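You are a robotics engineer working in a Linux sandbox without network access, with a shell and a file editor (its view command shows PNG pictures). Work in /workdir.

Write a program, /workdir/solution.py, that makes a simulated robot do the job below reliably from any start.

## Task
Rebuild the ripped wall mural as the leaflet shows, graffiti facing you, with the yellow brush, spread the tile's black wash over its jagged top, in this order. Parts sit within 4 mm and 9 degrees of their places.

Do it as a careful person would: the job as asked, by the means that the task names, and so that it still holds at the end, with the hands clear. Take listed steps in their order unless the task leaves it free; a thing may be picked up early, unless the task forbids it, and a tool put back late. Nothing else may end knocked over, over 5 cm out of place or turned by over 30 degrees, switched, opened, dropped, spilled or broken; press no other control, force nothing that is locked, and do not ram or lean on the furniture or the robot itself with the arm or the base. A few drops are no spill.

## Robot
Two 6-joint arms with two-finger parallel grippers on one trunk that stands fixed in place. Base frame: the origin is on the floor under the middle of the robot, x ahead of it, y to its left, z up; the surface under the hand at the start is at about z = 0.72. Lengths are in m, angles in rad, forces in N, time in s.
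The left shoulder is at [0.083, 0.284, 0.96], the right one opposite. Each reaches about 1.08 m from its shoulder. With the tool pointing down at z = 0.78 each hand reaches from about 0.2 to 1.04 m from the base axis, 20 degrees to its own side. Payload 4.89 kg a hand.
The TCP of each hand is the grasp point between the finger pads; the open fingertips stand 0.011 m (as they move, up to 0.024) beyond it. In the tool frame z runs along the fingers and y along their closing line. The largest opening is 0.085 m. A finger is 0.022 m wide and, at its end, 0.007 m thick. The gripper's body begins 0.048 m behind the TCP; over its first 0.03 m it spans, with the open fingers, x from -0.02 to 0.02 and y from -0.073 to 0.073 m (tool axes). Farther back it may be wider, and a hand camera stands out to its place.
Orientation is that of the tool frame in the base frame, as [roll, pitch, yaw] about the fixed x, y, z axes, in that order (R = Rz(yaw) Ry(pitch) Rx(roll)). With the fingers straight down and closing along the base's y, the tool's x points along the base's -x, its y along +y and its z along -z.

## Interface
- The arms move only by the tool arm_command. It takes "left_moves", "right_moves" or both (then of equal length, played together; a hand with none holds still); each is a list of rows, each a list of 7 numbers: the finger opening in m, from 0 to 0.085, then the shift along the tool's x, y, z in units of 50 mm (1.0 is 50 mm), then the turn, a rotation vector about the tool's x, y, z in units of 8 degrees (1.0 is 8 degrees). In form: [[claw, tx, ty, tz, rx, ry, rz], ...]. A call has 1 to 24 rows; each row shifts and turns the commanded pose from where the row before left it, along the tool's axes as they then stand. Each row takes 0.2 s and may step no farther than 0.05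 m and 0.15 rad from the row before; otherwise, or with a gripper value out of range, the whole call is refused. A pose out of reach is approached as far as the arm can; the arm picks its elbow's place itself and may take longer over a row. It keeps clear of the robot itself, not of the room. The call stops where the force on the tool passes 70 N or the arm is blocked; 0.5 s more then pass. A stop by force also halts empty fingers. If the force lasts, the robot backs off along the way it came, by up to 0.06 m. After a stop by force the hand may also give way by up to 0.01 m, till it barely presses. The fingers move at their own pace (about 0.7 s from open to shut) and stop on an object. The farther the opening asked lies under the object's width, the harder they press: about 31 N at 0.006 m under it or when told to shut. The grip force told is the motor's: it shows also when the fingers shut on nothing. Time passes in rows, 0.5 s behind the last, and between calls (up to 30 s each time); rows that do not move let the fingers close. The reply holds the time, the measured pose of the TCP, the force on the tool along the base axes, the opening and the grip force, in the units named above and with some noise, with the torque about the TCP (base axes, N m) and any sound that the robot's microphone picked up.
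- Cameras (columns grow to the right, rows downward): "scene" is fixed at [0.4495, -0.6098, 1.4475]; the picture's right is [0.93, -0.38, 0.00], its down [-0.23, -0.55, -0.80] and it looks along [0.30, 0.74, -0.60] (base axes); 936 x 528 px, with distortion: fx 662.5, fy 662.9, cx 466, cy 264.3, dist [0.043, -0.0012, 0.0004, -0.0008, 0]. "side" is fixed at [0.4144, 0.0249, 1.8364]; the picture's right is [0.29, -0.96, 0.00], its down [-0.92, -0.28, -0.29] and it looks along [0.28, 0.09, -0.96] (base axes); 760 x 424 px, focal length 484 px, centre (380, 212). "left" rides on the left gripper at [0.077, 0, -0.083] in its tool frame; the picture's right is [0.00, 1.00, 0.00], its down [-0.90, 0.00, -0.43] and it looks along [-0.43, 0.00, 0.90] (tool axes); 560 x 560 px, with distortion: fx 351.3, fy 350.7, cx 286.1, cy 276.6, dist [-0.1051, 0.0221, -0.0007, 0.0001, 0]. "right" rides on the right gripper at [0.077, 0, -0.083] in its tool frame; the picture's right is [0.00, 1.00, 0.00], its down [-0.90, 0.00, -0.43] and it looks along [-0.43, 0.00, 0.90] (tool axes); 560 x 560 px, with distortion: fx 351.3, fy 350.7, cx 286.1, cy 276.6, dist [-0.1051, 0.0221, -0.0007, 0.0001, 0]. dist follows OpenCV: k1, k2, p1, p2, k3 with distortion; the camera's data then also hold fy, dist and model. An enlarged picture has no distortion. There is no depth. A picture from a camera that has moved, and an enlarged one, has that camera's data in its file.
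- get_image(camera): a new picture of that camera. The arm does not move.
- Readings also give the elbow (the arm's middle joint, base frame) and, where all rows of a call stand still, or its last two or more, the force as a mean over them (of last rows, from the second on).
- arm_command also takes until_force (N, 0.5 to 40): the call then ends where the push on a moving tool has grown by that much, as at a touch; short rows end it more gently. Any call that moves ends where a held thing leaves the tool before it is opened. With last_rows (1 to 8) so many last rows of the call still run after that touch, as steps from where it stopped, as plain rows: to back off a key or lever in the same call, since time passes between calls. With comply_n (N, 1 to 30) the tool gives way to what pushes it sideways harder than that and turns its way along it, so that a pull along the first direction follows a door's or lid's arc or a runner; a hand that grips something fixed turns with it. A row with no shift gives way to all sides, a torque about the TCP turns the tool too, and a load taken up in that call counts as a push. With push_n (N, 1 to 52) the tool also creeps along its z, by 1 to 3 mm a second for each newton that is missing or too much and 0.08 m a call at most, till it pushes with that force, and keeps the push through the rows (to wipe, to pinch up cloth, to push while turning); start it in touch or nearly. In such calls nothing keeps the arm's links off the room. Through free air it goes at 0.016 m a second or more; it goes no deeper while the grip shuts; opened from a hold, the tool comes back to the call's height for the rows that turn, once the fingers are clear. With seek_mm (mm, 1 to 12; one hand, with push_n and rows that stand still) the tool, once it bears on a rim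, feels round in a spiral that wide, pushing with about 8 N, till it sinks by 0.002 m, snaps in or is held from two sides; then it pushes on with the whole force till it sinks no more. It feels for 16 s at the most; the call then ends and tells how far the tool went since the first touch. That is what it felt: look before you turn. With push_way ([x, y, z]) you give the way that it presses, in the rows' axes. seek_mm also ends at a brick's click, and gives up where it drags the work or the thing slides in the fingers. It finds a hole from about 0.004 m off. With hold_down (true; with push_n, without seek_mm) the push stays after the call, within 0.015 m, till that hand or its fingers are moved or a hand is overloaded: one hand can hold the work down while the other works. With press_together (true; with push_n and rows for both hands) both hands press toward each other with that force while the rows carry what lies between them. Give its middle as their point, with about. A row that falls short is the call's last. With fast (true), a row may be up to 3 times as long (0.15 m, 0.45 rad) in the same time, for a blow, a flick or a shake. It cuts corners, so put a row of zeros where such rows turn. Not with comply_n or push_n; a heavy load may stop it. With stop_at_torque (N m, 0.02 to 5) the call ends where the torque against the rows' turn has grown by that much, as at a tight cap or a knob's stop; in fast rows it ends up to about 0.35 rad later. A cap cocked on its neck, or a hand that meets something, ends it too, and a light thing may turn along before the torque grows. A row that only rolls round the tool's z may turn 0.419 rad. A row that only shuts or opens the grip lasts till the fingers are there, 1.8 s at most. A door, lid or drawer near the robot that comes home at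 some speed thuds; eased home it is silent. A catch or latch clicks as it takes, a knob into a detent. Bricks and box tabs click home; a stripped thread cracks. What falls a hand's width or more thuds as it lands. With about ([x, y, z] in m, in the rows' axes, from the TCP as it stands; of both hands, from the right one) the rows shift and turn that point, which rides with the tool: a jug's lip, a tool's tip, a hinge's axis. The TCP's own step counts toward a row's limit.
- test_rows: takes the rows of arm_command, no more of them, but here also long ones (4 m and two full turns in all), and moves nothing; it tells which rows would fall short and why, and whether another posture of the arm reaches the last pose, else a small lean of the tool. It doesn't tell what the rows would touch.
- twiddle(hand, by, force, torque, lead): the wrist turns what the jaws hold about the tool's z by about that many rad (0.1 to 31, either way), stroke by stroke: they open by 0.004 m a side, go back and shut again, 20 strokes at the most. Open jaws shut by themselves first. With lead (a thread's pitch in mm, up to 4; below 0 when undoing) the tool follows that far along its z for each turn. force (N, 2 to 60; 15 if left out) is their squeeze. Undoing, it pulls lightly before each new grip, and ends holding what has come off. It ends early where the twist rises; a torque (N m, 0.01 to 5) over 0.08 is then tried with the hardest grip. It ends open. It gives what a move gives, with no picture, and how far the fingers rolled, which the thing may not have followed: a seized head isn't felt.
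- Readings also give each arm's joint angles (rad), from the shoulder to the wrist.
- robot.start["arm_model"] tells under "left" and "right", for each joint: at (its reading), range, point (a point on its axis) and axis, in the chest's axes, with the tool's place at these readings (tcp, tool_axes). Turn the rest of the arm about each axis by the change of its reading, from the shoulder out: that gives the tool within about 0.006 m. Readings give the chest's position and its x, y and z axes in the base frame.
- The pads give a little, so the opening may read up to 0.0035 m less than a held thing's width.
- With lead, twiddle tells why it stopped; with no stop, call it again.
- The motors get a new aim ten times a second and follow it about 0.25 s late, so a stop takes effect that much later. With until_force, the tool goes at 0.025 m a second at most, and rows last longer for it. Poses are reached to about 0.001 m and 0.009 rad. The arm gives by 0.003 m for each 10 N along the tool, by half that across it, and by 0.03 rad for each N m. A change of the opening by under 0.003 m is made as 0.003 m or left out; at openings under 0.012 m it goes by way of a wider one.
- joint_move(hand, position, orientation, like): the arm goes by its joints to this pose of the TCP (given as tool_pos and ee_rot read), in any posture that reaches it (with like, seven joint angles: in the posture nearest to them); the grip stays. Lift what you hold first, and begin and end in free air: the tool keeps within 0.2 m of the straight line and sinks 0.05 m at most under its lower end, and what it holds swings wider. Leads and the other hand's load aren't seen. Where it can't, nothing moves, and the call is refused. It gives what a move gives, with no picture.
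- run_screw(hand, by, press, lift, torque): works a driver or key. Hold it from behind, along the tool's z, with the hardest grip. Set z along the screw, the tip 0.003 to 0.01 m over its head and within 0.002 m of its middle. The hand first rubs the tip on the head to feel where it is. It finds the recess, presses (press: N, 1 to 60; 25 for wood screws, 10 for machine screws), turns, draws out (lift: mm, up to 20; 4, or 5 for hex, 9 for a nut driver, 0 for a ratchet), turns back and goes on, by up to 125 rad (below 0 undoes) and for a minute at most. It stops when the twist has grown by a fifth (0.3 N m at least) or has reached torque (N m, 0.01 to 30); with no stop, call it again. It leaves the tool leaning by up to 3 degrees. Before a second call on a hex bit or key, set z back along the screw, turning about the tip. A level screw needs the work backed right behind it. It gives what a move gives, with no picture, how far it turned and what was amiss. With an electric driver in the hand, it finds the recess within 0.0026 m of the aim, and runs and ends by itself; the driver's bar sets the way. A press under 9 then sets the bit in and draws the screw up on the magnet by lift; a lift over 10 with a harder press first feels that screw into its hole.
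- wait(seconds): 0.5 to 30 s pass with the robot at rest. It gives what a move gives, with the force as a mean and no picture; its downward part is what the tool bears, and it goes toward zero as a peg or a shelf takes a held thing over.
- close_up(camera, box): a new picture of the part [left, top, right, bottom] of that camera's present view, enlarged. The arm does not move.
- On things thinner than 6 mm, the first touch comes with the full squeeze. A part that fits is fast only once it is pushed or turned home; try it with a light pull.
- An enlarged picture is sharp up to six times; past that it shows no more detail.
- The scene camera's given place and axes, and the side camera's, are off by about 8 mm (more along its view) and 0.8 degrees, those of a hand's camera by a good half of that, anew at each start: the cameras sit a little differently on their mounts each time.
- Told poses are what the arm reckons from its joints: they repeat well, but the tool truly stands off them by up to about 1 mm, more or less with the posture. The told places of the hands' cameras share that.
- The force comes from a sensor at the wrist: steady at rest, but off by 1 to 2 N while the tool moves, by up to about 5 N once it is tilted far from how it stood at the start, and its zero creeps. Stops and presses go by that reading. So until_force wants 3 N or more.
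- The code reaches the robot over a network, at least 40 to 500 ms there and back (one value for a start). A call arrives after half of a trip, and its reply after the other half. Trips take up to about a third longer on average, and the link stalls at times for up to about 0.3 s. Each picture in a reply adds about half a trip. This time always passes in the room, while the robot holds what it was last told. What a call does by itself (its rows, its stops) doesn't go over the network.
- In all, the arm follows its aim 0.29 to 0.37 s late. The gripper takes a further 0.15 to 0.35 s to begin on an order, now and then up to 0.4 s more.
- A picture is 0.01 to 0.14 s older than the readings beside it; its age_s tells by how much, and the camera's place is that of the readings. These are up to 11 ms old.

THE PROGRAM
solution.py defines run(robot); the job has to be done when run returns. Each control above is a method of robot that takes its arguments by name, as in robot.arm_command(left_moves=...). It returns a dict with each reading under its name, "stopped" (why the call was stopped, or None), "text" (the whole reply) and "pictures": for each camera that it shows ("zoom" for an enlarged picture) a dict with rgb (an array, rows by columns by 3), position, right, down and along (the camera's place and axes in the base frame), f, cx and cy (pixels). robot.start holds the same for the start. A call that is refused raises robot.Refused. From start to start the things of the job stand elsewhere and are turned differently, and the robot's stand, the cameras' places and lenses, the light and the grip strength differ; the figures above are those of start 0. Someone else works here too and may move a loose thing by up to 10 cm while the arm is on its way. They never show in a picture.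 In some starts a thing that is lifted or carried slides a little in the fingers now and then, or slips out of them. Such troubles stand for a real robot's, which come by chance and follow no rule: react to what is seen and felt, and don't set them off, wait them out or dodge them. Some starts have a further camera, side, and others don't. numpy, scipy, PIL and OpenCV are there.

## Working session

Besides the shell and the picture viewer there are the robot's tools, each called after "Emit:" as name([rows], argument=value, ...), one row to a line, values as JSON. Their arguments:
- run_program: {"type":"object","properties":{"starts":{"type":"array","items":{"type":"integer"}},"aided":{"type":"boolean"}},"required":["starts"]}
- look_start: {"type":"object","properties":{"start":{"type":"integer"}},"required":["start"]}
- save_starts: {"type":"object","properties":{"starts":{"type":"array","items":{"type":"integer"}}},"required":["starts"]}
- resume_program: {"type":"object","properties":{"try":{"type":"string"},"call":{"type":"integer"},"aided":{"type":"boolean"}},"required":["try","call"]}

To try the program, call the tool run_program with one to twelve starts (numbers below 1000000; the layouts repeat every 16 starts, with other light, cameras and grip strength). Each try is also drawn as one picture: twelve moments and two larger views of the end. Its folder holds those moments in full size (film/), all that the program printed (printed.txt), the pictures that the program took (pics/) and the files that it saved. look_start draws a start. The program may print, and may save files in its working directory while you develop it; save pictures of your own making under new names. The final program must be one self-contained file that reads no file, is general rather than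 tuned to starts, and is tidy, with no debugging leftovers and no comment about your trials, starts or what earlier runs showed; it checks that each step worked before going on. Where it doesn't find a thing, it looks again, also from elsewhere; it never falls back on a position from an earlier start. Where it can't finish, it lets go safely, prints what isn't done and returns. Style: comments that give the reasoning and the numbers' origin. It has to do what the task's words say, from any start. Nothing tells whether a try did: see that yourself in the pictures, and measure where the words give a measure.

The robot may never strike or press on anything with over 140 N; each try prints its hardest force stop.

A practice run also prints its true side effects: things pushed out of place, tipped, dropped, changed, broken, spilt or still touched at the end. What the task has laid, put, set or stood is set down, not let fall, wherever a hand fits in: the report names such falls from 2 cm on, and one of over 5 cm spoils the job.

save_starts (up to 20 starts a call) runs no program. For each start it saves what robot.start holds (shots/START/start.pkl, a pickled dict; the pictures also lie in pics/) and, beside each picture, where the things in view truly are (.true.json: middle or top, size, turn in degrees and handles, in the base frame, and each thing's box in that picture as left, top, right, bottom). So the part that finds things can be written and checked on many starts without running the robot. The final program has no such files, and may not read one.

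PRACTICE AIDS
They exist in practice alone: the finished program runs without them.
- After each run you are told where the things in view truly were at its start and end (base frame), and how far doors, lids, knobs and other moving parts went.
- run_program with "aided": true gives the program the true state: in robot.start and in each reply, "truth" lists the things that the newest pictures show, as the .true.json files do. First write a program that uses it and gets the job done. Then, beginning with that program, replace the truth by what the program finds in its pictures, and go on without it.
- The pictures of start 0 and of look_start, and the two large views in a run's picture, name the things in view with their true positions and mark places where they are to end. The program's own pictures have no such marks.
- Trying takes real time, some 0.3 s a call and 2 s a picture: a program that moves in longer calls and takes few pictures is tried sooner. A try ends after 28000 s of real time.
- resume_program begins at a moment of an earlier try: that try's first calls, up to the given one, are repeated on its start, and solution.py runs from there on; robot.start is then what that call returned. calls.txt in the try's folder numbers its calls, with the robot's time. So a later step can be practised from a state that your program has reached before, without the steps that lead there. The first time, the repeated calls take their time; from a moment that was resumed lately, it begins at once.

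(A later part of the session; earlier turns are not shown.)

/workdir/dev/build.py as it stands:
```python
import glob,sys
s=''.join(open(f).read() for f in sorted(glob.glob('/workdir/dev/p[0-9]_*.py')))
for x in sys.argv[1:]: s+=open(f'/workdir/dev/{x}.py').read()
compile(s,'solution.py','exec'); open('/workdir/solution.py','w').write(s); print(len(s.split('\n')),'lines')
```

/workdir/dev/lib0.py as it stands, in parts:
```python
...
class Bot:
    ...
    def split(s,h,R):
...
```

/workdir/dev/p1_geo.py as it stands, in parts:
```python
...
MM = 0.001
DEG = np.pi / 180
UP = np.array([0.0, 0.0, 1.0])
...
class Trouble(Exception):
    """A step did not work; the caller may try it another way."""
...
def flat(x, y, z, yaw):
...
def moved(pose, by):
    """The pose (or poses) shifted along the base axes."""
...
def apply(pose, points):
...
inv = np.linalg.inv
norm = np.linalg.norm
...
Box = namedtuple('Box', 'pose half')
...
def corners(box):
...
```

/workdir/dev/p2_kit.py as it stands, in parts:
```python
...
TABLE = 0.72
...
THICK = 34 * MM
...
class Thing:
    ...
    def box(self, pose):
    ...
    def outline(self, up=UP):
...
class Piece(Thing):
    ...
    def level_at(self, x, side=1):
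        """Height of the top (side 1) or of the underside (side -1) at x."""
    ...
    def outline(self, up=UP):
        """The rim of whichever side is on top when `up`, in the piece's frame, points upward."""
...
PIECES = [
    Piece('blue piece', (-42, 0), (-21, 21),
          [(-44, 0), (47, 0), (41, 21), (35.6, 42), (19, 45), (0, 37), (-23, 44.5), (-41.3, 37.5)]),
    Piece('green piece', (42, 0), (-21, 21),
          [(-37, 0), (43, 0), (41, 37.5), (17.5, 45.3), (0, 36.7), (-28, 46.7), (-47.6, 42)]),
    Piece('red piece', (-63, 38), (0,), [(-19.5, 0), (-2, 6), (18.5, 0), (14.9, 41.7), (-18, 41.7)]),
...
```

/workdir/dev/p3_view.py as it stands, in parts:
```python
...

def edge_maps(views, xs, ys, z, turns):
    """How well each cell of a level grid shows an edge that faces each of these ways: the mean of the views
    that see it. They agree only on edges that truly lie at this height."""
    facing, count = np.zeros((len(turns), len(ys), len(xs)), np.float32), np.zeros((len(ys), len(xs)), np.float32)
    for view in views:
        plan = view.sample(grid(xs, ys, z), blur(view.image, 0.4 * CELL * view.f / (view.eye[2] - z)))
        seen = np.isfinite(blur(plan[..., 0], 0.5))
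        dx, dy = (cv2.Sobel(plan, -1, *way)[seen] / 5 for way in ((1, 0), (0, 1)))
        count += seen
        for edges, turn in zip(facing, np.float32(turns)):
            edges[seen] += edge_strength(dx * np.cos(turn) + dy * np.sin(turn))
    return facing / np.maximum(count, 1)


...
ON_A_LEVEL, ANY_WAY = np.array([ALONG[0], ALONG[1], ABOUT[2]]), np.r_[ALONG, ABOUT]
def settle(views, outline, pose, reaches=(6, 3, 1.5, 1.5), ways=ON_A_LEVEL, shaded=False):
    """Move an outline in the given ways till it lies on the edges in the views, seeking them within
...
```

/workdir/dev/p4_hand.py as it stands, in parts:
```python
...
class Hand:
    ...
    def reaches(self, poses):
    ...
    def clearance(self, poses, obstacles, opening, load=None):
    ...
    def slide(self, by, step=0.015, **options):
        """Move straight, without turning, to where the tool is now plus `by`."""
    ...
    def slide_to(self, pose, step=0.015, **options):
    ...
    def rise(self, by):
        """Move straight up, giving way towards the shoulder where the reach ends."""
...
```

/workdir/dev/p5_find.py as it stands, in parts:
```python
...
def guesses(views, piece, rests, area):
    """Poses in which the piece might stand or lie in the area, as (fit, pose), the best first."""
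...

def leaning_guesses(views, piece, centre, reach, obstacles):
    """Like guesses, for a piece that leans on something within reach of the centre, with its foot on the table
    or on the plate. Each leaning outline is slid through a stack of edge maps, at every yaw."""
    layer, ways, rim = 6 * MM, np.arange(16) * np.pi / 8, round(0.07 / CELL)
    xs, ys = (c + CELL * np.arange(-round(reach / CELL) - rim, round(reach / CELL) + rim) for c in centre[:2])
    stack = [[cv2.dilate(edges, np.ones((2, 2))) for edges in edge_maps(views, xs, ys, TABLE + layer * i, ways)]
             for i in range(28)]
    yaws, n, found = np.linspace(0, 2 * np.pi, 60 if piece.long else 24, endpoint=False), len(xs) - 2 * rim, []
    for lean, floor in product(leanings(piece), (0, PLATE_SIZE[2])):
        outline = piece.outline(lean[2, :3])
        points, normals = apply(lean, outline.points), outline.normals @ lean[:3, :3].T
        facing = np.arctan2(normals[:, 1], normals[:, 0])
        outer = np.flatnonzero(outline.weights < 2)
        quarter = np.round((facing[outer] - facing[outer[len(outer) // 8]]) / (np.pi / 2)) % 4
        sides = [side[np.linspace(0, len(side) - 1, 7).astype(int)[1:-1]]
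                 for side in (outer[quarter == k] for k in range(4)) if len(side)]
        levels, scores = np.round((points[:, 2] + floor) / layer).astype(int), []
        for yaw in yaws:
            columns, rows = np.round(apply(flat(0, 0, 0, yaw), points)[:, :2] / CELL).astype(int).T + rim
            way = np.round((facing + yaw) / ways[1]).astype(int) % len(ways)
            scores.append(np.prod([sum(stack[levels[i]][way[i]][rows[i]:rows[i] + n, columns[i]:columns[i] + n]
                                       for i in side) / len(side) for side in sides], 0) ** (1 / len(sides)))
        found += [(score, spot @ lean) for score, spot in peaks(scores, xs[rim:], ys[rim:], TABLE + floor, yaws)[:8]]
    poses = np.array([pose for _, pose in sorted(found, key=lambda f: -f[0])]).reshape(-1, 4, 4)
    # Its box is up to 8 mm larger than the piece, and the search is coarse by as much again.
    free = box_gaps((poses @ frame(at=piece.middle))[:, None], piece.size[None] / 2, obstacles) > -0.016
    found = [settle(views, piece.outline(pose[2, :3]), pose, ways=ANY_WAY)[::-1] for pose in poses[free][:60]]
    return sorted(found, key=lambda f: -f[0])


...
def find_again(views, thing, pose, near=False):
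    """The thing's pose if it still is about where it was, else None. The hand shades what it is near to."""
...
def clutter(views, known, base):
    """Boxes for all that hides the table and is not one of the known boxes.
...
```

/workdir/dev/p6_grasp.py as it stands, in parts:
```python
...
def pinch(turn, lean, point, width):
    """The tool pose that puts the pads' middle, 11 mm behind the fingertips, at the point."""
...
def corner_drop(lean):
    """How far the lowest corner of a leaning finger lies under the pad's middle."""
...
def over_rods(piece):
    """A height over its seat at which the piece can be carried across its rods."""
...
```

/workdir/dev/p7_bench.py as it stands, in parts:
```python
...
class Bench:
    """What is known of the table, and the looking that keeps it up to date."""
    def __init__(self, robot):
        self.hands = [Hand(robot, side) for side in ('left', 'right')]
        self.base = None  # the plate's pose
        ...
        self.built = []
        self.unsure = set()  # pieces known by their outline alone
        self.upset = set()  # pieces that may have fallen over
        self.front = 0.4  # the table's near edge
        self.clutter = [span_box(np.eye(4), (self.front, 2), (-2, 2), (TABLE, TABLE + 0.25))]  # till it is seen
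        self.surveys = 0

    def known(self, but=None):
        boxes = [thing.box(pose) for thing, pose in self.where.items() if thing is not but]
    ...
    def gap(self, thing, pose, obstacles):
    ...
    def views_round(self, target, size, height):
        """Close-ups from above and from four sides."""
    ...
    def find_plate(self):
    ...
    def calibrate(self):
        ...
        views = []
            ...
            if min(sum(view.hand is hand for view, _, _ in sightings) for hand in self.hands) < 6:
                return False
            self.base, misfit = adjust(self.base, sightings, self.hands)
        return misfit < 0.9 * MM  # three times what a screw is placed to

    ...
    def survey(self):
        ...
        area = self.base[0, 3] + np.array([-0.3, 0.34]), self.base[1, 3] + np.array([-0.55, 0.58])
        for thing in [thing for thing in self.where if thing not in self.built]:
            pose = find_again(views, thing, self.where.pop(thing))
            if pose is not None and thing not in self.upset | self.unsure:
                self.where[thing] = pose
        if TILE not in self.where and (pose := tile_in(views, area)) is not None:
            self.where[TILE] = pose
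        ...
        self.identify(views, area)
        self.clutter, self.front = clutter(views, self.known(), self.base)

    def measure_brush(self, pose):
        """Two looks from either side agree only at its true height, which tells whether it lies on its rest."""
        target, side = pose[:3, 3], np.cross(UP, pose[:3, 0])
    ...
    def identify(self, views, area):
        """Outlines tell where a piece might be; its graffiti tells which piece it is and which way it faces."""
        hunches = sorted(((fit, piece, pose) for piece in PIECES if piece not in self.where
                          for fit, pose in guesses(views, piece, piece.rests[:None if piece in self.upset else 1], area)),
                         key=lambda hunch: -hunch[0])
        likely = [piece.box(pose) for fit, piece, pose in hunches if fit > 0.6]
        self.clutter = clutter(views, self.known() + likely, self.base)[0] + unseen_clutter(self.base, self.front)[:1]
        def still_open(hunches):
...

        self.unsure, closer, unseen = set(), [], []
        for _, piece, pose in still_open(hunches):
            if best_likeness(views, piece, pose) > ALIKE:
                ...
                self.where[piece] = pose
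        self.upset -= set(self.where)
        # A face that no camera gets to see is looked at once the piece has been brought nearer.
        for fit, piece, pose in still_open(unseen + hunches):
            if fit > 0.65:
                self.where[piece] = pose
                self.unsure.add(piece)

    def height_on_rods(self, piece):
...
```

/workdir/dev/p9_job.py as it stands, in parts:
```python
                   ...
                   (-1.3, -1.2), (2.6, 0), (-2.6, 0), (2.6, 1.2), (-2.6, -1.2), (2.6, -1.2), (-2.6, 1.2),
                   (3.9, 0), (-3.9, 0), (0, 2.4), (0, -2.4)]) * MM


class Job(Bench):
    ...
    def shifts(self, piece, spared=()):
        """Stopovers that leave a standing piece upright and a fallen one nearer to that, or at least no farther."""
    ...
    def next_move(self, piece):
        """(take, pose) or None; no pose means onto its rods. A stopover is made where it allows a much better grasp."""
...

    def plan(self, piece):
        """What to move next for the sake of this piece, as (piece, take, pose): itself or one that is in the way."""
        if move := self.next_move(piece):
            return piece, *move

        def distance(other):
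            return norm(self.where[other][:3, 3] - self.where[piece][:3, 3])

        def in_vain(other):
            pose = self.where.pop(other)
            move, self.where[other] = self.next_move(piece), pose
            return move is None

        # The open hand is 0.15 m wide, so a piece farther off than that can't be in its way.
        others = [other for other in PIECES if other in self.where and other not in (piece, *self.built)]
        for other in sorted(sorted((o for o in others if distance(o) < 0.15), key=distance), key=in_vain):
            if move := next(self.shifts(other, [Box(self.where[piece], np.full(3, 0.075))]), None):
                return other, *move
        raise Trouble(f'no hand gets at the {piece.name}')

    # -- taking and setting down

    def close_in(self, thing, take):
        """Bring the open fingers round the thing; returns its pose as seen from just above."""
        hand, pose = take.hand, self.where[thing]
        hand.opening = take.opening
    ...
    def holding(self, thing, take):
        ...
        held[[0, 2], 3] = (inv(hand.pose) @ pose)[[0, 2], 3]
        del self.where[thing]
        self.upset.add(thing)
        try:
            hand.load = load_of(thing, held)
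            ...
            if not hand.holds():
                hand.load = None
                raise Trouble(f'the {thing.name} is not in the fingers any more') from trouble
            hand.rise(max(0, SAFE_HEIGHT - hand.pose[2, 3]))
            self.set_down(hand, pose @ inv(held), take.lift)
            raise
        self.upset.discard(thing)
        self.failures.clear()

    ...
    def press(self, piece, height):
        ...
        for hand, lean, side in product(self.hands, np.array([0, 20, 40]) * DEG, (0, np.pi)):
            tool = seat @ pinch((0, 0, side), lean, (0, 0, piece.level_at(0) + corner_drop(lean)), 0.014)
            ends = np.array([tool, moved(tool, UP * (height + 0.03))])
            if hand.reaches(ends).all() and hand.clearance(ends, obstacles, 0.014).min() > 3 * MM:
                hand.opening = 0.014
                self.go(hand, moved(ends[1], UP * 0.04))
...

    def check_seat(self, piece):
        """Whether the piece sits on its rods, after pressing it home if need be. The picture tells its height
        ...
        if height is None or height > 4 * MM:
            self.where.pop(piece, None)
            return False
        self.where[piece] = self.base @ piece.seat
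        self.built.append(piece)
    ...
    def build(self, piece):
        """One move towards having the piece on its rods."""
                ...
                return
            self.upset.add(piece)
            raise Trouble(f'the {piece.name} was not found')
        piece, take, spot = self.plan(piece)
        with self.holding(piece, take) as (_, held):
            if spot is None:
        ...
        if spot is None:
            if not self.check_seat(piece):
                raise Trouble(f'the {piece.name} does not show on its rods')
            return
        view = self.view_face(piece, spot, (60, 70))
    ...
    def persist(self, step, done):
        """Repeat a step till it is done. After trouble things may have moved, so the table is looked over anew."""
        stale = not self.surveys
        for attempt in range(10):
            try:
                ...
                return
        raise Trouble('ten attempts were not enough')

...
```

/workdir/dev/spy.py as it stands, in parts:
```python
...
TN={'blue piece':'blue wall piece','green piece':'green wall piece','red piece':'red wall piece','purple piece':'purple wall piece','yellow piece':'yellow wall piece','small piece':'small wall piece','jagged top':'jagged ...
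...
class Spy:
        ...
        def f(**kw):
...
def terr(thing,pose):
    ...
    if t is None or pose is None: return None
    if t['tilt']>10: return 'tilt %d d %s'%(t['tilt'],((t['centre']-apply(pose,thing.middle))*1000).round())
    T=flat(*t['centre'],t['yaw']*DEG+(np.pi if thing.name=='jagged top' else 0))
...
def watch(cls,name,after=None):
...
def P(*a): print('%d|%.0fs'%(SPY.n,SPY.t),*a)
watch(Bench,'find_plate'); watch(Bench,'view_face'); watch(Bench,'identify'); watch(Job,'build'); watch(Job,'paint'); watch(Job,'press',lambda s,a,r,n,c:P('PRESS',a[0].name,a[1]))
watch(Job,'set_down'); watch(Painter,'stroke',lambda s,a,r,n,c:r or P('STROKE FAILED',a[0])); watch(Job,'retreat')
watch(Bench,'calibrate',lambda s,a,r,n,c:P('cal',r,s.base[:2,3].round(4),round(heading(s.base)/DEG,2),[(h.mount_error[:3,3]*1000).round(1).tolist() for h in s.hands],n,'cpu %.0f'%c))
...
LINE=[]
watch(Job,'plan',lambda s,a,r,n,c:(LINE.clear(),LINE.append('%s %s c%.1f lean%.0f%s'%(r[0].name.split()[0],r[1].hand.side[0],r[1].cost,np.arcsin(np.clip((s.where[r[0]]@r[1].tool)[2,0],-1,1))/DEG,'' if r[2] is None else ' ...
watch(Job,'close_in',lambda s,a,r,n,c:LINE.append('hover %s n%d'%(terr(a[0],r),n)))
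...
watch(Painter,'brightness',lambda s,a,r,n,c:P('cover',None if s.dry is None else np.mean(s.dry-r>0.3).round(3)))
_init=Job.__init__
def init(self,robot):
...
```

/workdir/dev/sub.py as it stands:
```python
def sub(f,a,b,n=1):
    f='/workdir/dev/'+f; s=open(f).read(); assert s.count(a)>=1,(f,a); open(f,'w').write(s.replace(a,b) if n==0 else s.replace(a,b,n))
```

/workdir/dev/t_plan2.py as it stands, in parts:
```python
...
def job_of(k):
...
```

View /workdir/pics/m.png

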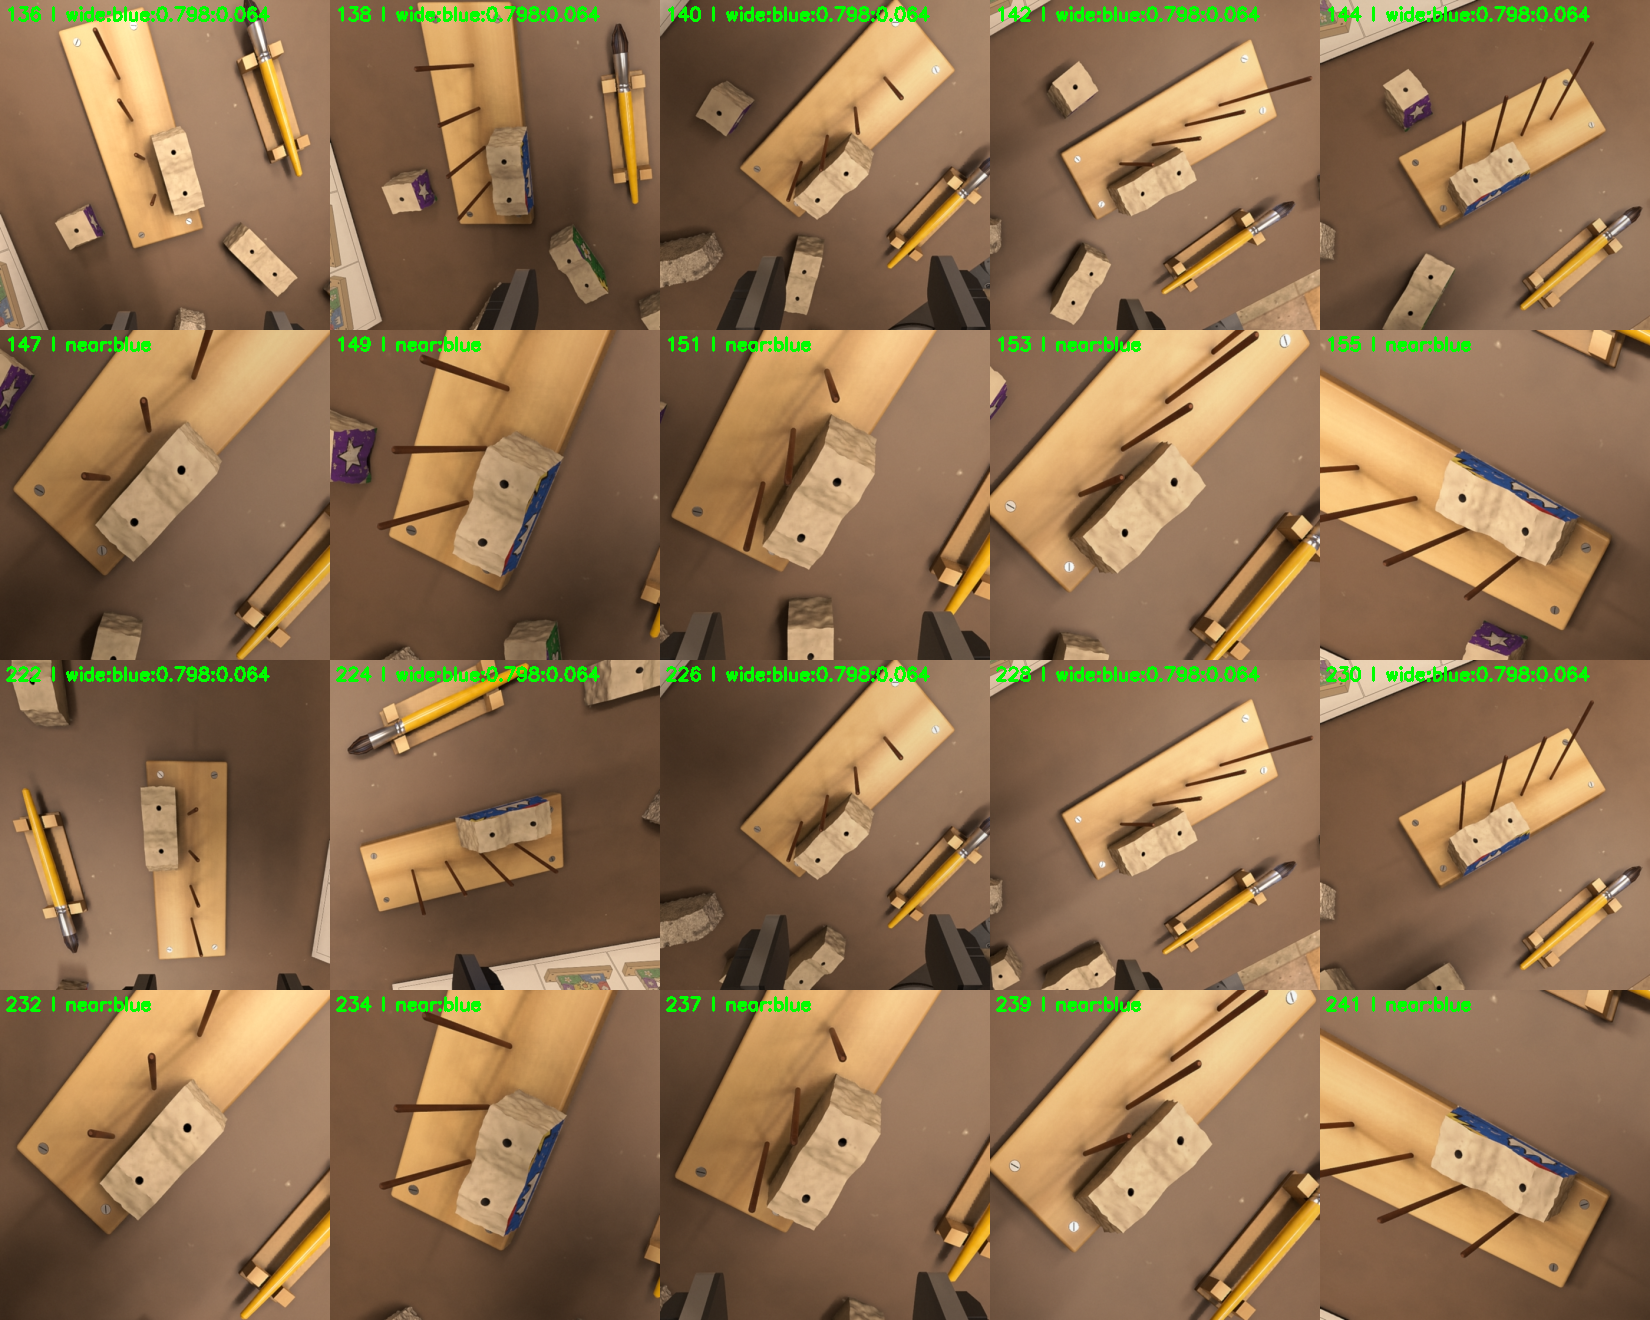

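```bash
cd /workdir/dev && python3 - <<'E'
from sub import sub
sub('p3_view.py','''def edge_maps(views, xs, ys, z, turns):
    """How well each cell of a level grid shows an edge that faces each of these ways: the mean of the views
    that see it. They agree only on edges that truly lie at this height."""''','''def edge_maps(views, xs, ys, z, turns, least=1):
    """How well each cell of a level grid shows an edge that faces each of these ways: the mean of the views
    that see it, counted as no fewer than `least`. They agree only on edges that truly lie at this height."""''')
sub('p3_view.py','return facing / np.maximum(count, 1)','return facing / np.maximum(count, least)')
sub('p5_find.py','edge_maps(views, xs, ys, TABLE + layer * i, ways)]','edge_maps(views, xs, ys, TABLE + layer * i, ways, 3)]')
sub('p7_bench.py','''        self.upset = set()  # pieces that may have fallen over
''','''        self.lost = {}  # things that may have fallen over or been moved, with the places to look for them
''')
sub('p7_bench.py','''        self.surveys = 0

''','''        self.fixtures = []  # the clutter as first seen with all things accounted for
        self.surveys = 0

    def lose(self, thing, *poses):
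        self.where.pop(thing, None)
        self.lost[thing] = [np.r_[pose[:2, 3], TABLE + 0.03] for pose in poses]

''')
sub('p7_bench.py','''        for thing in [thing for thing in self.where if thing not in self.built]:
            pose = find_again(views, thing, self.where.pop(thing))
            if pose is not None and thing not in self.upset | self.unsure:
                self.where[thing] = pose
''','''        for thing, pose in list(self.where.items()):
            if thing not in self.built:
                self.where[thing] = None if thing in self.unsure else find_again(views, thing, pose)
                if self.where[thing] is None:
                    self.lose(thing, pose)
''')
sub('p7_bench.py','''        self.clutter, self.front = clutter(views, self.known(), self.base)
''','''        self.clutter, self.front = clutter(views, self.known(), self.base)
        if not self.fixtures and len(self.where) == len(PIECES) + 2:
            self.fixtures = self.clutter
''')
sub('p7_bench.py','''        hunches = sorted(((fit, piece, pose) for piece in PIECES if piece not in self.where
                          for fit, pose in guesses(views, piece, piece.rests[:None if piece in self.upset else 1], area)),
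                         key=lambda hunch: -hunch[0])
''','''        missing = [piece for piece in PIECES if piece not in self.where]
        hunches = [(fit, piece, pose) for piece in missing
                   for fit, pose in guesses(views, piece, piece.rests[:None if piece in self.lost else 1], area)]
        hunches.sort(key=lambda hunch: -hunch[0])
''')
sub('p7_bench.py','''        self.upset -= set(self.where)
        # A face that no camera gets to see is looked at once the piece has been brought nearer.
        for fit, piece, pose in still_open(unseen + hunches):
            if fit > 0.65:
                self.where[piece] = pose
                self.unsure.add(piece)
''','''        # A face that no camera gets to see is looked at once the piece has been set down anew.
        self.unsure = set(missing) - set(self.where)
        for piece in missing:
            for place in self.lost.get(piece, ()):
                if piece not in self.where:
                    self.search(piece, place)
        for fit, piece, pose in still_open(unseen + hunches):
            if fit > 0.65 and self.gap(piece, pose, self.fixtures) > -4 * MM:
                self.where[piece] = pose

    def search(self, piece, place):
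        """Look from all round for a fallen piece, which may lean on something or lie on the plate: first widely,
        then closely at what fits best."""
        for size, height, reach, needed in ((0.34, 0.36, 0.14, 0.55), (0.2, 0.28, 0.02, 0.62)):
            fit, pose = leaning_guess(self.views_round(place, size, height), piece, place, reach,
                                      self.known() + self.fixtures)
            if fit < needed:
                return
            place = apply(pose, piece.middle)
        self.where[piece] = pose
''')
sub('p7_bench.py','''        self.unsure, closer, unseen = set(), [], []
''','''        closer, unseen = [], []
''')
sub('p5_find.py','''def leaning_guesses(views, piece, centre, reach, obstacles):
    """Like guesses, for a piece that leans on something within reach of the centre, with its foot on the table
    or on the plate. Each leaning outline is slid through a stack of edge maps, at every yaw."""''','''def leaning_guess(views, piece, centre, reach, obstacles):
    """The best (fit, pose) within reach of the centre for a piece that may lean any way, with its foot on the
    table or on the plate. Each leaning outline is slid through a stack of edge maps, at every yaw."""''')
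sub('p5_find.py','''    found = [settle(views, piece.outline(pose[2, :3]), pose, ways=ANY_WAY)[::-1] for pose in poses[free][:60]]
    return sorted(found, key=lambda f: -f[0])
''','''    found = [settle(views, piece.outline(pose[2, :3]), pose, ways=ANY_WAY)[::-1] for pose in poses[free][:60]]
    return max(found, key=lambda f: f[0], default=(0, None))
''')
s=open('p9_job.py').read()
a=s.index('    def plan(self'); b=s.index('    # -- taking and setting down')
s=s[:a]+'''    def plan(self, piece):
        """What to move next for the sake of this piece, as (piece, take, pose): itself or one that is in the way.
        None if nothing helps."""
        if move := self.next_move(piece):
            return piece, *move

        def distance(other):
            return norm(self.where[other][:3, 3] - self.where[piece][:3, 3])

        def stuck_without(*others):
            poses = {other: self.where.pop(other) for other in others}
            stuck = self.next_move(piece) is None
            self.where.update(poses)
            return stuck

        # The open hand is 0.15 m wide, so a piece farther off than that can't be in its way.
        others = [other for other in PIECES if other in self.where and other not in (piece, *self.built)]
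        near = sorted((other for other in others if distance(other) < 0.15), key=distance)
        if near and not stuck_without(*near):
            for other in sorted(near, key=stuck_without):
                if move := next(self.shifts(other, [Box(self.where[piece], np.full(3, 0.075))]), None):
                    return other, *move
        return None

'''+s[b:]
open('p9_job.py','w').write(s)
sub('p9_job.py','''        del self.where[thing]
        self.upset.add(thing)
''','''        self.lose(thing, pose)
''')
sub('p9_job.py','''                hand.load = None
                raise Trouble(f'the {thing.name} is not in the fingers any more') from trouble
''','''                hand.load = None
                self.lose(thing, hand.pose, pose)
                raise Trouble(f'the {thing.name} is not in the fingers any more') from trouble
''')
sub('p9_job.py','''        self.upset.discard(thing)
''','')
sub('p9_job.py','''            self.where.pop(piece, None)
            return False
''','''            return False
''')
sub('p9_job.py','''            self.upset.add(piece)
            raise Trouble(f'the {piece.name} was not found')
        piece, take, spot = self.plan(piece)
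''','''            self.lose(piece) if piece not in self.lost else self.where.pop(piece, None)
            raise Trouble(f'the {piece.name} was not found')
        move = self.plan(piece)
        if move is None:
            self.shove(piece)
            raise Trouble(f'no hand got at the {piece.name}')
        piece, take, spot = move
''')
sub('p9_job.py','''            if not self.check_seat(piece):
                raise''','''            if not self.check_seat(piece):
                self.lose(piece, self.where[piece])
                raise''')
sub('p9_job.py','''            self.upset.add(piece)
            raise Trouble(f'the {piece.name} does not show where''','''            self.lose(piece, spot)
            raise Trouble(f'the {piece.name} does not show where''')
sub('p9_job.py','''    def check_seat(''','''    def shove(self, piece):
        """Push a piece that leaves no room for a finger between it and the rods or the wall along them, till
        its middle is at the wall's end."""
        pose, obstacles = self.where[piece], self.obstacles(piece)
        points = apply(inv(self.base), corners(piece.box(pose)))
        x, y, z = points.mean(0)
        if abs(x) > 0.13 or abs(y) > 0.1:
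            return
        for way, hand, outward, lean, side in product(np.copysign(1, (x, -x)), self.hands, (0, 10 * MM),
                                                      np.array([0, 20, -20, 40, -40]) * DEG, (np.pi / 2, -np.pi / 2)):
            by, run_up = self.base[:3, 0] * way * max(0.03, 0.085 - way * x), self.base[:3, 0] * way * 0.035
            point = way * (way * points[:, 0]).min(), y + np.copysign(outward, y), max(z, corner_drop(lean) + 5 * MM)
            tool = moved(self.base @ pinch((0, 0, side), lean, point, NARROW), -run_up)
            down, along = (np.array([moved(tool, v * t) for t in np.linspace(0, 1, 9)]) for v in (UP * 0.1, run_up + by))
            if (hand.reaches(np.r_[down, along]).all()
                    and hand.clearance(down, self.obstacles(), NARROW).min() > 2 * MM
                    and hand.clearance(along, obstacles, NARROW).min() > 2 * MM
                    and self.gap(piece, moved(pose, by), obstacles) > min(0, self.gap(piece, pose, obstacles)) - 3 * MM):
                hand.opening = NARROW
                self.go(hand, down[-1])
                if hand.slide_to(tool, 5 * MM, until_force=6):
                    hand.slide_to(moved(along[-1], -run_up / 2), 3 * MM, until_force=8)  # it slides under about 1 N
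                    hand.slide(-run_up / 2)
                hand.rise(0.1)
                self.lose(piece, moved(pose, by))
                return

    def check_seat(''')
s=open('p9_job.py').read()
s=s.replace('''lean, (0, 0, piece.level_at(0) + corner_drop(lean)), 0.014)''','''lean, (0, 0, piece.level_at(0) + corner_drop(lean)), NARROW)''').replace('obstacles, 0.014)','obstacles, NARROW)').replace('hand.opening = 0.014','hand.opening = NARROW')
s=s.replace('''                   (3.9, 0), (-3.9, 0), (0, 2.4), (0, -2.4)]) * MM
''','''                   (3.9, 0), (-3.9, 0), (0, 2.4), (0, -2.4)]) * MM
NARROW = 14 * MM  # the opening for pushing: it lets a rod pass between the fingers
''')
s=s.replace("for attempt in range(10):","for _ in range(14):").replace("ten attempts","fourteen attempts")
open('p9_job.py','w').write(s)
sub('spy.py',"watch(Job,'plan',lambda s,a,r,n,c:(LINE","watch(Job,'plan',lambda s,a,r,n,c:r and (LINE")
sub('spy.py',"watch(Job,'set_down');","watch(Job,'shove',lambda s,a,r,n,c:P('SHOVE',a[0].name,n)); watch(Bench,'search',lambda s,a,r,n,c:P('SEARCH',a[0].name,a[1][:2].round(3),n,'cpu %.0f'%c,terr(a[0],s.where.get(a[0])))); watch(Job,'set_down');")
sub('spy.py',"""    if t['tilt']>10: return 'tilt %d d %s'%(t['tilt'],((t['centre']-apply(pose,thing.middle))*1000).round())""","""    if t['tilt']>5: return 'tilt %d/%d d %s'%(t['tilt'],np.arccos(np.clip(pose[2,2],-1,1))/DEG,((t['centre']-apply(pose,thing.middle))*1000).round())""")
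sub('spy.py',"_init=Job.__init__","""_lg=leaning_guess
def leaning_guess(views,piece,centre,reach,obstacles):
    r=_lg(views,piece,centre,reach,obstacles); print('  lg',len(views),'%.2f'%r[0],terr(piece,r[1])); return r
_vr=Bench.views_round
def vr(self,target,size,height):
    SPY.stack.append('%s:%s:%.3f:%.3f'%('wide' if size>0.3 else 'near',SPY.stack[-1].split(':')[1],*target[:2]))
    try: return _vr(self,target,size,height)
    finally: SPY.stack.pop()
Bench.views_round=vr
_init=Job.__init__""")
E
grep -n upset p*.py; cat > ex_drop.py <<'E'


# ==== experiment: let pieces go near the plate
rng=np.random.default_rng(int(time.time()*1000)%2**31); DROPS=Counter(); PER=1
_mount=Job.mount
def mount(self,hand,piece,held):
    if DROPS[piece]>=PER: return _mount(self,hand,piece,held)
    DROPS[piece]+=1
    goal=moved(self.base@piece.seat,UP*over_rods(piece))@inv(held)
    a=rng.uniform(-np.pi*0.7,np.pi*0.7); d=rng.uniform(0.02,0.11)
    at=moved(goal,(-d*np.cos(a),d*np.sin(a),0))
    if not (hand.reaches(at[None])[0] and hand.clearance(at[None],self.obstacles(),THICK,hand.load)[0]>0): at=moved(goal,(-d,0,0))
    self.go(hand,at); hand.opening=hand.width+0.02
    hand.slide((goal-at)[:3,3]*0.5,0.01); hand.load=None
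    SPY.robot_truth=SPY.get_image(camera='scene'); t=SPY.truth[TN[piece.name]]
    P('DROP',piece.name,(apply(inv(self.base),(hand.pose@held)[:3,3])*1000).round(),'->',(apply(inv(self.base),t['centre'])*1000).round(),t['yaw'],t['tilt'],t['foot_top_z'])
    raise Trouble('dropped')
Job.mount=mount
def work(self):
    self.find_plate()
    for piece in PIECES: self.persist(lambda: self.build(piece), lambda: piece in self.built)
Job.work=work
E
cd .. && python3 dev/build.py spy ex_drop && cat > dev/t_shove.py <<'E'
from t_plan2 import *
class Done(Exception): pass
for k,name,x,y,yaw,z in ((7,'blue',-44,-32,0,0),(9,'blue',-34,-27,9,0),(9,'green',0,-27,0,0),(9,'yellow',10,36,0,0),(3,'top',-10,-36,0,0),(3,'red',-40,-36,0,0),(3,'small',40,36,0,0)):
    j=job_of(k); p=BY[name]; j.built=PIECES[:PIECES.index(p)]
    for q in j.built: j.where[q]=j.base@q.seat
    j.where[p]=j.base@flat(x*MM,y*MM,z,yaw*DEG); j.unsure={p}; out=[]
    def go(hand,goal): out.append((hand.side,(apply(inv(j.base),goal[:3,3])*1000).round(),goal[:3,2].round(2))); raise Done
    j.go=go; t0=time.process_time(); m=j.plan(p)
    if m is None:
        try: j.shove(p)
        except Done: pass
        j.where[p]=j.base@flat(np.copysign(0.085,x)-p.middle[0],y*MM,z,yaw*DEG); m=j.plan(p); out.append('then')
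    print(k,name,out,m and (m[0].name,round(m[1].cost,1),m[1].width),'%.0fs'%(time.process_time()-t0))
E
python3 dev/t_shove.py
```

```text
1901 lines
7 blue [('left', array([ 38., -51., 133.]), array([ 0.64, -0.  , -0.77])), 'then'] ('blue piece', np.float64(0.5), 0.034) 9s
9 blue ['then'] ('blue piece', np.float64(0.2), 0.034) 13s
9 green [('left', array([ 78., -46., 134.]), array([ 0.64,  0.  , -0.77])), 'then'] ('green piece', np.float64(1.1), 0.034) 8s
9 yellow [('left', array([-73.,  46., 135.]), array([ 0.,  0., -1.])), 'then'] ('yellow piece', np.float64(1.2), 0.034) 9s
3 top ['then'] ('jagged top', np.float64(1.0), 0.034) 8s
3 red [] ('red piece', np.float64(0.5), np.float64(0.038)) 0s
3 small [('left', array([-14.,  46., 130.]), array([ 0., -0., -1.])), 'then'] None 2s
```

```bash
cd /workdir/dev && python3 - <<'E'
from sub import sub
s=open('p9_job.py').read()
a=s.index('    def shove(self'); b=s.index('    def check_seat(')
s=s[:a]+'''    def shove(self, piece):
        """Push a piece that leaves no room for a finger between it and the rods or the wall along them, till
        its middle is past the wall's end."""
        pose, lead = self.where[piece], 35 * MM  # the fingers come down this far off, as their links stand out
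        points = apply(inv(self.base), corners(piece.box(pose)))
        x, y, z = points.mean(0)
        if abs(x) > 0.13 or abs(y) > 0.1:
            return
        for way, hand, outward, lean, side in product(np.copysign(1, (x, -x)), self.hands, (0, 8 * MM, 14 * MM),
                                                      np.array([0, 20, -20, 40, -40]) * DEG, (np.pi / 2, -np.pi / 2)):
            ahead, length = self.base[:3, 0] * way, max(0.03, 0.095 - way * x)
            rear = way * (way * points[:, 0]).min(), y + np.copysign(outward, y), max(z, corner_drop(lean) + 5 * MM)
            tool = moved(self.base @ pinch((0, 0, side), lean, rear, NARROW), -ahead * lead)
            down, along = (np.array([moved(tool, by * part) for part in np.linspace(0, 1, 9)])
                           for by in (UP * 0.1, ahead * (lead / 2 + length)))
            if (hand.reaches(np.r_[down, along]).all() and hand.clearance(down, self.obstacles(), NARROW).min() > 2 * MM
                    and hand.clearance(along, self.obstacles(piece), NARROW).min() > 2 * MM):
                hand.opening = NARROW
                self.go(hand, down[-1])
                if hand.slide_to(tool, 5 * MM, until_force=6):
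                    hand.slide_to(along[-1], 3 * MM, until_force=8)  # a free piece slides under 1 N
                    hand.slide(-ahead * lead / 2)
                hand.rise(0.1)
                self.lose(piece, moved(pose, ahead * length))
                return

'''+s[b:]
open('p9_job.py','w').write(s)
E
cd .. && sed -i 's/0.085,x/0.095,x/' dev/t_shove.py && python3 dev/t_shove.py && python3 dev/build.py spy ex_drop
```

```text
7 blue [('left', array([ 38., -46., 136.]), array([ 0., -0., -1.])), 'then'] ('blue piece', np.float64(0.0), 0.034) 8s
9 blue [('left', array([ 50., -39., 135.]), array([ 0.34,  0.  , -0.94])), 'then'] ('blue piece', np.float64(0.0), 0.034) 12s
9 green [('left', array([ 78., -46., 136.]), array([ 0.34,  0.  , -0.94])), 'then'] ('green piece', np.float64(0.7), 0.034) 7s
9 yellow [('left', array([-73.,  44., 135.]), array([ 0.,  0., -1.])), 'then'] ('yellow piece', np.float64(0.8), 0.034) 9s
3 top ['then'] ('jagged top', np.float64(0.7), 0.034) 8s
3 red [] ('red piece', np.float64(0.5), np.float64(0.038)) 0s
3 small [('left', array([-14.,  50., 130.]), array([ 0., -0., -1.])), 'then'] None 2s
1900 lines
```

```bash
cd /workdir/dev && python3 - <<'E'
from sub import sub
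sub('p9_job.py','35 * MM  # the fingers come down this far off, as their links stand out','45 * MM  # the fingers come down this far off, as their links stand out 40 mm')
sub('p9_job.py','ahead * (lead / 2 + length)','ahead * (lead - 18 * MM + length)')
sub('p9_job.py','hand.slide(-ahead * lead / 2)','hand.slide(-ahead * (lead - 18 * MM))')
E
cd .. && python3 dev/t_shove.py && python3 dev/build.py spy ex_drop
```

```text
7 blue [('left', array([ 48., -37., 135.]), array([ 0.34, -0.  , -0.94])), 'then'] ('blue piece', np.float64(0.0), 0.034) 9s
9 blue [('left', array([ 60., -31., 135.]), array([ 0.34,  0.  , -0.94])), 'then'] ('blue piece', np.float64(0.0), 0.034) 13s
9 green [('left', array([ 88., -40., 136.]), array([ 0.34,  0.  , -0.94])), 'then'] ('green piece', np.float64(0.7), 0.034) 8s
9 yellow [('left', array([-83.,  50., 135.]), array([ 0.,  0., -1.])), 'then'] ('yellow piece', np.float64(0.8), 0.034) 11s
3 top [('left', array([ 97., -41., 141.]), array([ 0.34, -0.  , -0.94])), 'then'] ('jagged top', np.float64(0.7), 0.034) 10s
3 red [] ('red piece', np.float64(0.5), np.float64(0.038)) 0s
3 small [('left', array([-24.,  50., 130.]), array([ 0., -0., -1.])), 'then'] None 2s
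1900 lines
```

Emit:
run_program(starts=[7,10], aided=true)

```text
start 7: the program ran to its end; ended at 1883 s after 829 calls; force stops 0; side effects: none; picture: runs/025_start7/film.png
truly, at the start (base frame, m): blue wall piece middle [0.767, -0.156, 0.743], turned 11.0 degrees; green wall piece middle [0.717, 0.196, 0.744], turned -60.0 degrees; red wall piece middle [0.656, -0.149, 0.741], turned 77.0 degrees; purple wall piece middle [0.915, 0.095, 0.741], turned -83.0 degrees; yellow wall piece middle [0.596, 0.302, 0.741], turned 121.0 degrees; small wall piece middle [0.827, -0.284, 0.736], turned 108.0 degrees; jagged wall top middle [0.852, 0.301, 0.748], turned 57.0 degrees; yellow brush middle [0.661, 0.015, 0.744], turned -82.0 degrees; wash tile middle [0.65, -0.25, 0.724], turned -87.0 degrees; brush rest middle [0.659, 0.025, 0.732], turned -82.0 degrees; mould plate middle [0.71, -0.392, 0.75], turned -90.0 degrees; mould plate middle [0.71, -0.436, 0.75], turned -90.0 degrees
truly, at the end (base frame, m): blue wall piece middle [0.819, 0.061, 0.763], turned -90.0 degrees; green wall piece middle [0.819, -0.02, 0.764], turned -90.0 degrees; red wall piece middle [0.82, 0.084, 0.799], turned -90.0 degrees; purple wall piece middle [0.82, -0.042, 0.799], turned -90.0 degrees; yellow wall piece middle [0.821, 0.021, 0.799], turned -90.0 degrees; small wall piece middle [0.821, -0.042, 0.836], turned -90.0 degrees; jagged wall top middle [0.82, 0.04, 0.848], turned 90.0 degrees; yellow brush middle [0.66, 0.015, 0.744], turned -83.0 degrees; mould plate middle [0.71, -0.524, 0.75], turned -90.0 degrees; mould plate middle [0.71, -0.48, 0.75], turned -90.0 degrees; mould plate middle [0.71, -0.568, 0.75], turned -90.0 degrees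; mould plate middle [0.71, -0.436, 0.75], turned -90.0 degrees
ple piece [ 0.791 -0.042] 22 cpu 6 tilt 90/90 d [-1. -1.  1.]
402|920s survey 58 cpu 18 166 purple?tilt 90/90 d [-1. -1.  1.] yellow[0.5 -0.1 0.0|-0.3] small[2.1 -0.6 0.0|0.4] jagged[-0.1 -0.9 0.0|0.8] tile[-1.3 0.6 4.0|90.3] brush[0.1 -0.2 0.0|-0.1]
402|920s purple l c0.2 lean-40 FERRY [ 0.71 -0.14] w39
440|1012s purple l c0.0 lean-0 hover [-0.8 0.1 0.0|0.6] n5 mount n7 | h 0 [0.1 -0.3 0.0|0.1]
455|1045s DROP yellow piece [-38.  -9. 126.] -> [ -49. -103.    1.] -48.0 180 [0.72, 0.762]
the yellow piece is not in the fingers any more; looking again
481|1103s survey 24 cpu 10 172 yellowtilt 180/180 d [ 0. -2.  0.] small[2.6 -0.7 0.0|0.3] jagged[-0.6 -0.9 0.0|0.8] tile[-2.1 0.4 4.0|90.4] brush[-0.5 -0.4 0.0|0.1]
481|1103s yellow l c1.2 lean-40 FERRY [0.7  0.12] w34
504|1154s yellow l c0.5 lean-23 FERRY [0.71 0.18] w34
542|1239s yellow l c0.0 lean-0 hover [-0.9 -0.3 0.0|-0.4] n5 mount n7 | h 1 [-1.4 -0.5 0.0|0.1]
560|1277s DROP small piece [ 45. -19. 148.] -> [ 112. -121.   -3.] -111.0 90 [0.72, 0.754]
the small piece is not in the fingers any more; looking again
586|1325s survey 24 cpu 9 191 smalltilt 90/90 d [ 0. -2.  0.] jagged[-0.0 -0.9 0.0|0.8] tile[-1.5 0.7 4.0|90.0] brushtilt 9/0 d [ 0. -0.  0.]
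586|1325s small r c0.2 lean-30 FERRY [ 0.62 -0.14] w36
633|1442s small l c0.6 lean-0 hover [-0.5 -1.1 0.0|-0.4] n11 mount n7 | h 0 [0.1 -0.3 0.0|0.1]
646|1466s DROP jagged top [-19. -14. 134.] -> [-34. -68.   8.] 94.0 114 [0.719, 0.777]
the jagged top is not in the fingers any more; looking again
  lg 5 0.64 tilt 114/111 d [1. 1. 1.]
  lg 5 0.73 tilt 114/111 d [1. 1. 2.]
716|1632s SEARCH jagged top [0.806 0.039] 26 cpu 18 tilt 114/111 d [1. 1. 2.]
716|1632s survey 68 cpu 28 172 jagged?tilt 114/111 d [1. 1. 2.] tile[-1.3 0.9 4.0|90.4] brushtilt 9/0 d [-0. -0.  0.]
716|1632s jagged l c4.1 lean-26 FERRY [0.72 0.16] w56
733|1678s jagged l c0.0 lean-60 FERRY [0.71 0.22] w34
the jagged top is not where it was seen; looking again
761|1735s survey 25 cpu 1 173 jaggedtilt 90/89 d [ 1. -0. -0.] tile[-2.1 0.4 4.0|90.4] brushtilt 9/0 d [ 0. -1.  0.]
761|1735s jagged l c0.0 lean-50 FERRY [0.74 0.22] w34
the jagged top is not where it was seen; looking again
791|1796s survey 26 cpu 1 166 jaggedtilt 90/89 d [ 1. -1. -0.] tile[-1.6 0.2 4.0|90.2] brushtilt 9/0 d [ 0. -0.  0.]
791|1796s jagged l c0.0 lean50 FERRY [0.74 0.22] w34
827|1876s jagged l c0.0 lean-0 hover [-0.5 -0.7 0.0|0.3] n5 mount n7 | h 1 [-0.5 -0.5 0.0|0.1]
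The mural is rebuilt and its top is washed.
829|1883s end

start 10: the program ran to its end; ended at 2121 s after 1018 calls; force stops 0; side effects: none; picture: runs/025_start10/film.png
truly, at the start (base frame, m): blue wall piece middle [0.872, 0.128, 0.743], turned 83.0 degrees; green wall piece middle [0.716, 0.248, 0.744], turned -82.0 degrees; red wall piece middle [0.644, 0.17, 0.741], turned -36.0 degrees; purple wall piece middle [0.795, 0.254, 0.741], turned 2.0 degrees; yellow wall piece middle [0.642, 0.394, 0.741], turned -81.0 degrees; small wall piece middle [0.717, -0.16, 0.736], turned 25.0 degrees; jagged wall top middle [0.612, 0.277, 0.748], turned 28.0 degrees; yellow brush middle [0.635, -0.001, 0.744], turned -90.0 degrees; brush rest middle [0.635, 0.009, 0.732], turned -90.0 degrees; wash tile middle [0.6, -0.2, 0.724], turned -87.0 degrees; mould plate middle [0.66, -0.342, 0.75], turned -90.0 degrees; mould plate middle [0.66, -0.386, 0.75], turned -90.0 degrees
truly, at the end (base frame, m): blue wall piece middle [0.769, 0.112, 0.763], turned -90.0 degrees; green wall piece middle [0.928, 0.102, 0.737], turned -74.0 degrees; red wall piece middle [0.644, 0.17, 0.741], turned -36.0 degrees; purple wall piece middle [0.795, 0.254, 0.741], turned 2.0 degrees; yellow wall piece middle [0.642, 0.394, 0.741], turned -81.0 degrees; small wall piece middle [0.717, -0.16, 0.736], turned 25.0 degrees; jagged wall top middle [0.612, 0.277, 0.748], turned 28.0 degrees; yellow brush middle [0.635, -0.001, 0.744], turned -90.0 degrees; mould plate middle [0.66, -0.518, 0.75], turned -90.0 degrees; mould plate middle [0.66, -0.474, 0.75], turned -90.0 degrees; mould plate middle [0.66, -0.43, 0.75], turned -90.0 degrees; mould plate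 middle [0.66, -0.386, 0.75], turned -90.0 degrees; plate holder middle [0.66, -0.43, 0.727], turned -90.0 degrees; mould plate middle [0.66, -0.342, 0.75], turned -90.0 degrees
1. -26.]
the green piece was not found; looking again
  lg 5 0.62 tilt 90/54 d [266.  77. -23.]
  lg 5 0.51 tilt 90/93 d [257.  95. -28.]
801|1646s SEARCH green piece [0.782 0.032] 20 cpu 18 None
  lg 5 0.44 tilt 90/86 d [196. -20. -53.]
811|1666s SEARCH green piece [0.715 0.246] 10 cpu 13 None
811|1666s survey 54 cpu 42 170 green?None red[-0.3 0.2 0.0|-0.2] purple[-1.0 0.3 0.0|0.3] yellow[-0.5 -0.3 0.0|0.1] small[-0.5 1.3 0.0|-0.4] jagged[-0.1 -0.7 0.0|0.4] tile[-1.2 -0.7 4.0|90.1] brush[0.2 -0.8 0.0|-0.2]
814|1684s | h None tilt 90/0 d [159.  71. -26.]
the green piece was not found; looking again
  lg 5 0.63 tilt 90/53 d [266. 103. -23.]
  lg 5 0.56 tilt 90/77 d [272.  84. -30.]
871|1799s SEARCH green piece [0.782 0.032] 26 cpu 18 None
  lg 5 0.42 tilt 90/104 d [194. -62. -57.]
881|1819s SEARCH green piece [0.715 0.246] 10 cpu 14 None
881|1819s survey 66 cpu 44 181 green?None red[-0.3 0.2 0.0|-0.1] purple[-1.0 0.1 0.0|0.5] yellow[-0.6 -0.1 0.0|-0.1] small[-0.4 1.2 0.0|0.0] jagged[0.1 -0.5 0.0|0.4] tile[-1.6 -0.4 4.0|90.3] brush[-0.1 -0.8 0.0|-0.2]
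884|1837s | h None tilt 90/0 d [159.  71. -26.]
the green piece was not found; looking again
  lg 5 0.64 tilt 90/53 d [266.  66. -20.]
  lg 5 0.53 tilt 90/93 d [257.  85. -26.]
942|1952s SEARCH green piece [0.782 0.032] 25 cpu 19 None
  lg 5 0.43 tilt 90/99 d [194. -46. -56.]
952|1971s SEARCH green piece [0.715 0.246] 10 cpu 13 None
952|1971s survey 67 cpu 45 173 green?None red[0.0 -0.3 0.0|-0.3] purple[-1.2 0.3 0.0|0.4] yellow[-0.5 -0.3 0.0|-0.1] small[-0.4 1.1 0.0|-0.1] jagged[0.0 -0.7 0.0|0.4] tile[-1.0 -0.5 4.0|90.2] brush[0.2 -0.6 0.0|-0.2]
955|1989s | h None tilt 90/0 d [159.  71. -26.]
the green piece was not found; looking again
  lg 5 0.63 tilt 90/54 d [266.  99. -23.]
  lg 5 0.52 tilt 90/94 d [257.  89. -29.]
1001|2075s SEARCH green piece [0.782 0.032] 21 cpu 17 None
  lg 5 0.43 tilt 90/103 d [193.  -5. -55.]
1011|2095s SEARCH green piece [0.715 0.246] 10 cpu 13 None
1011|2095s survey 55 cpu 42 165 green?None red[-0.1 0.1 0.0|0.1] purple[-0.9 0.2 0.0|0.5] yellow[-0.4 -0.3 0.0|0.0] small[-0.6 1.3 0.0|-0.2] jagged[-0.1 -0.7 0.0|0.4] tile[-1.3 -0.8 4.0|90.1] brush[0.1 -0.8 0.0|-0.2]
1014|2113s | h None tilt 90/0 d [159.  71. -26.]
the green piece was not found; looking again
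Gave up: fourteen attempts were not enough. Not done: mounting the green piece, mounting the red piece, mounting the purple piece, mounting the yellow piece, mounting the small piece, mounting the jagged top, the wash
1018|2121s end
```

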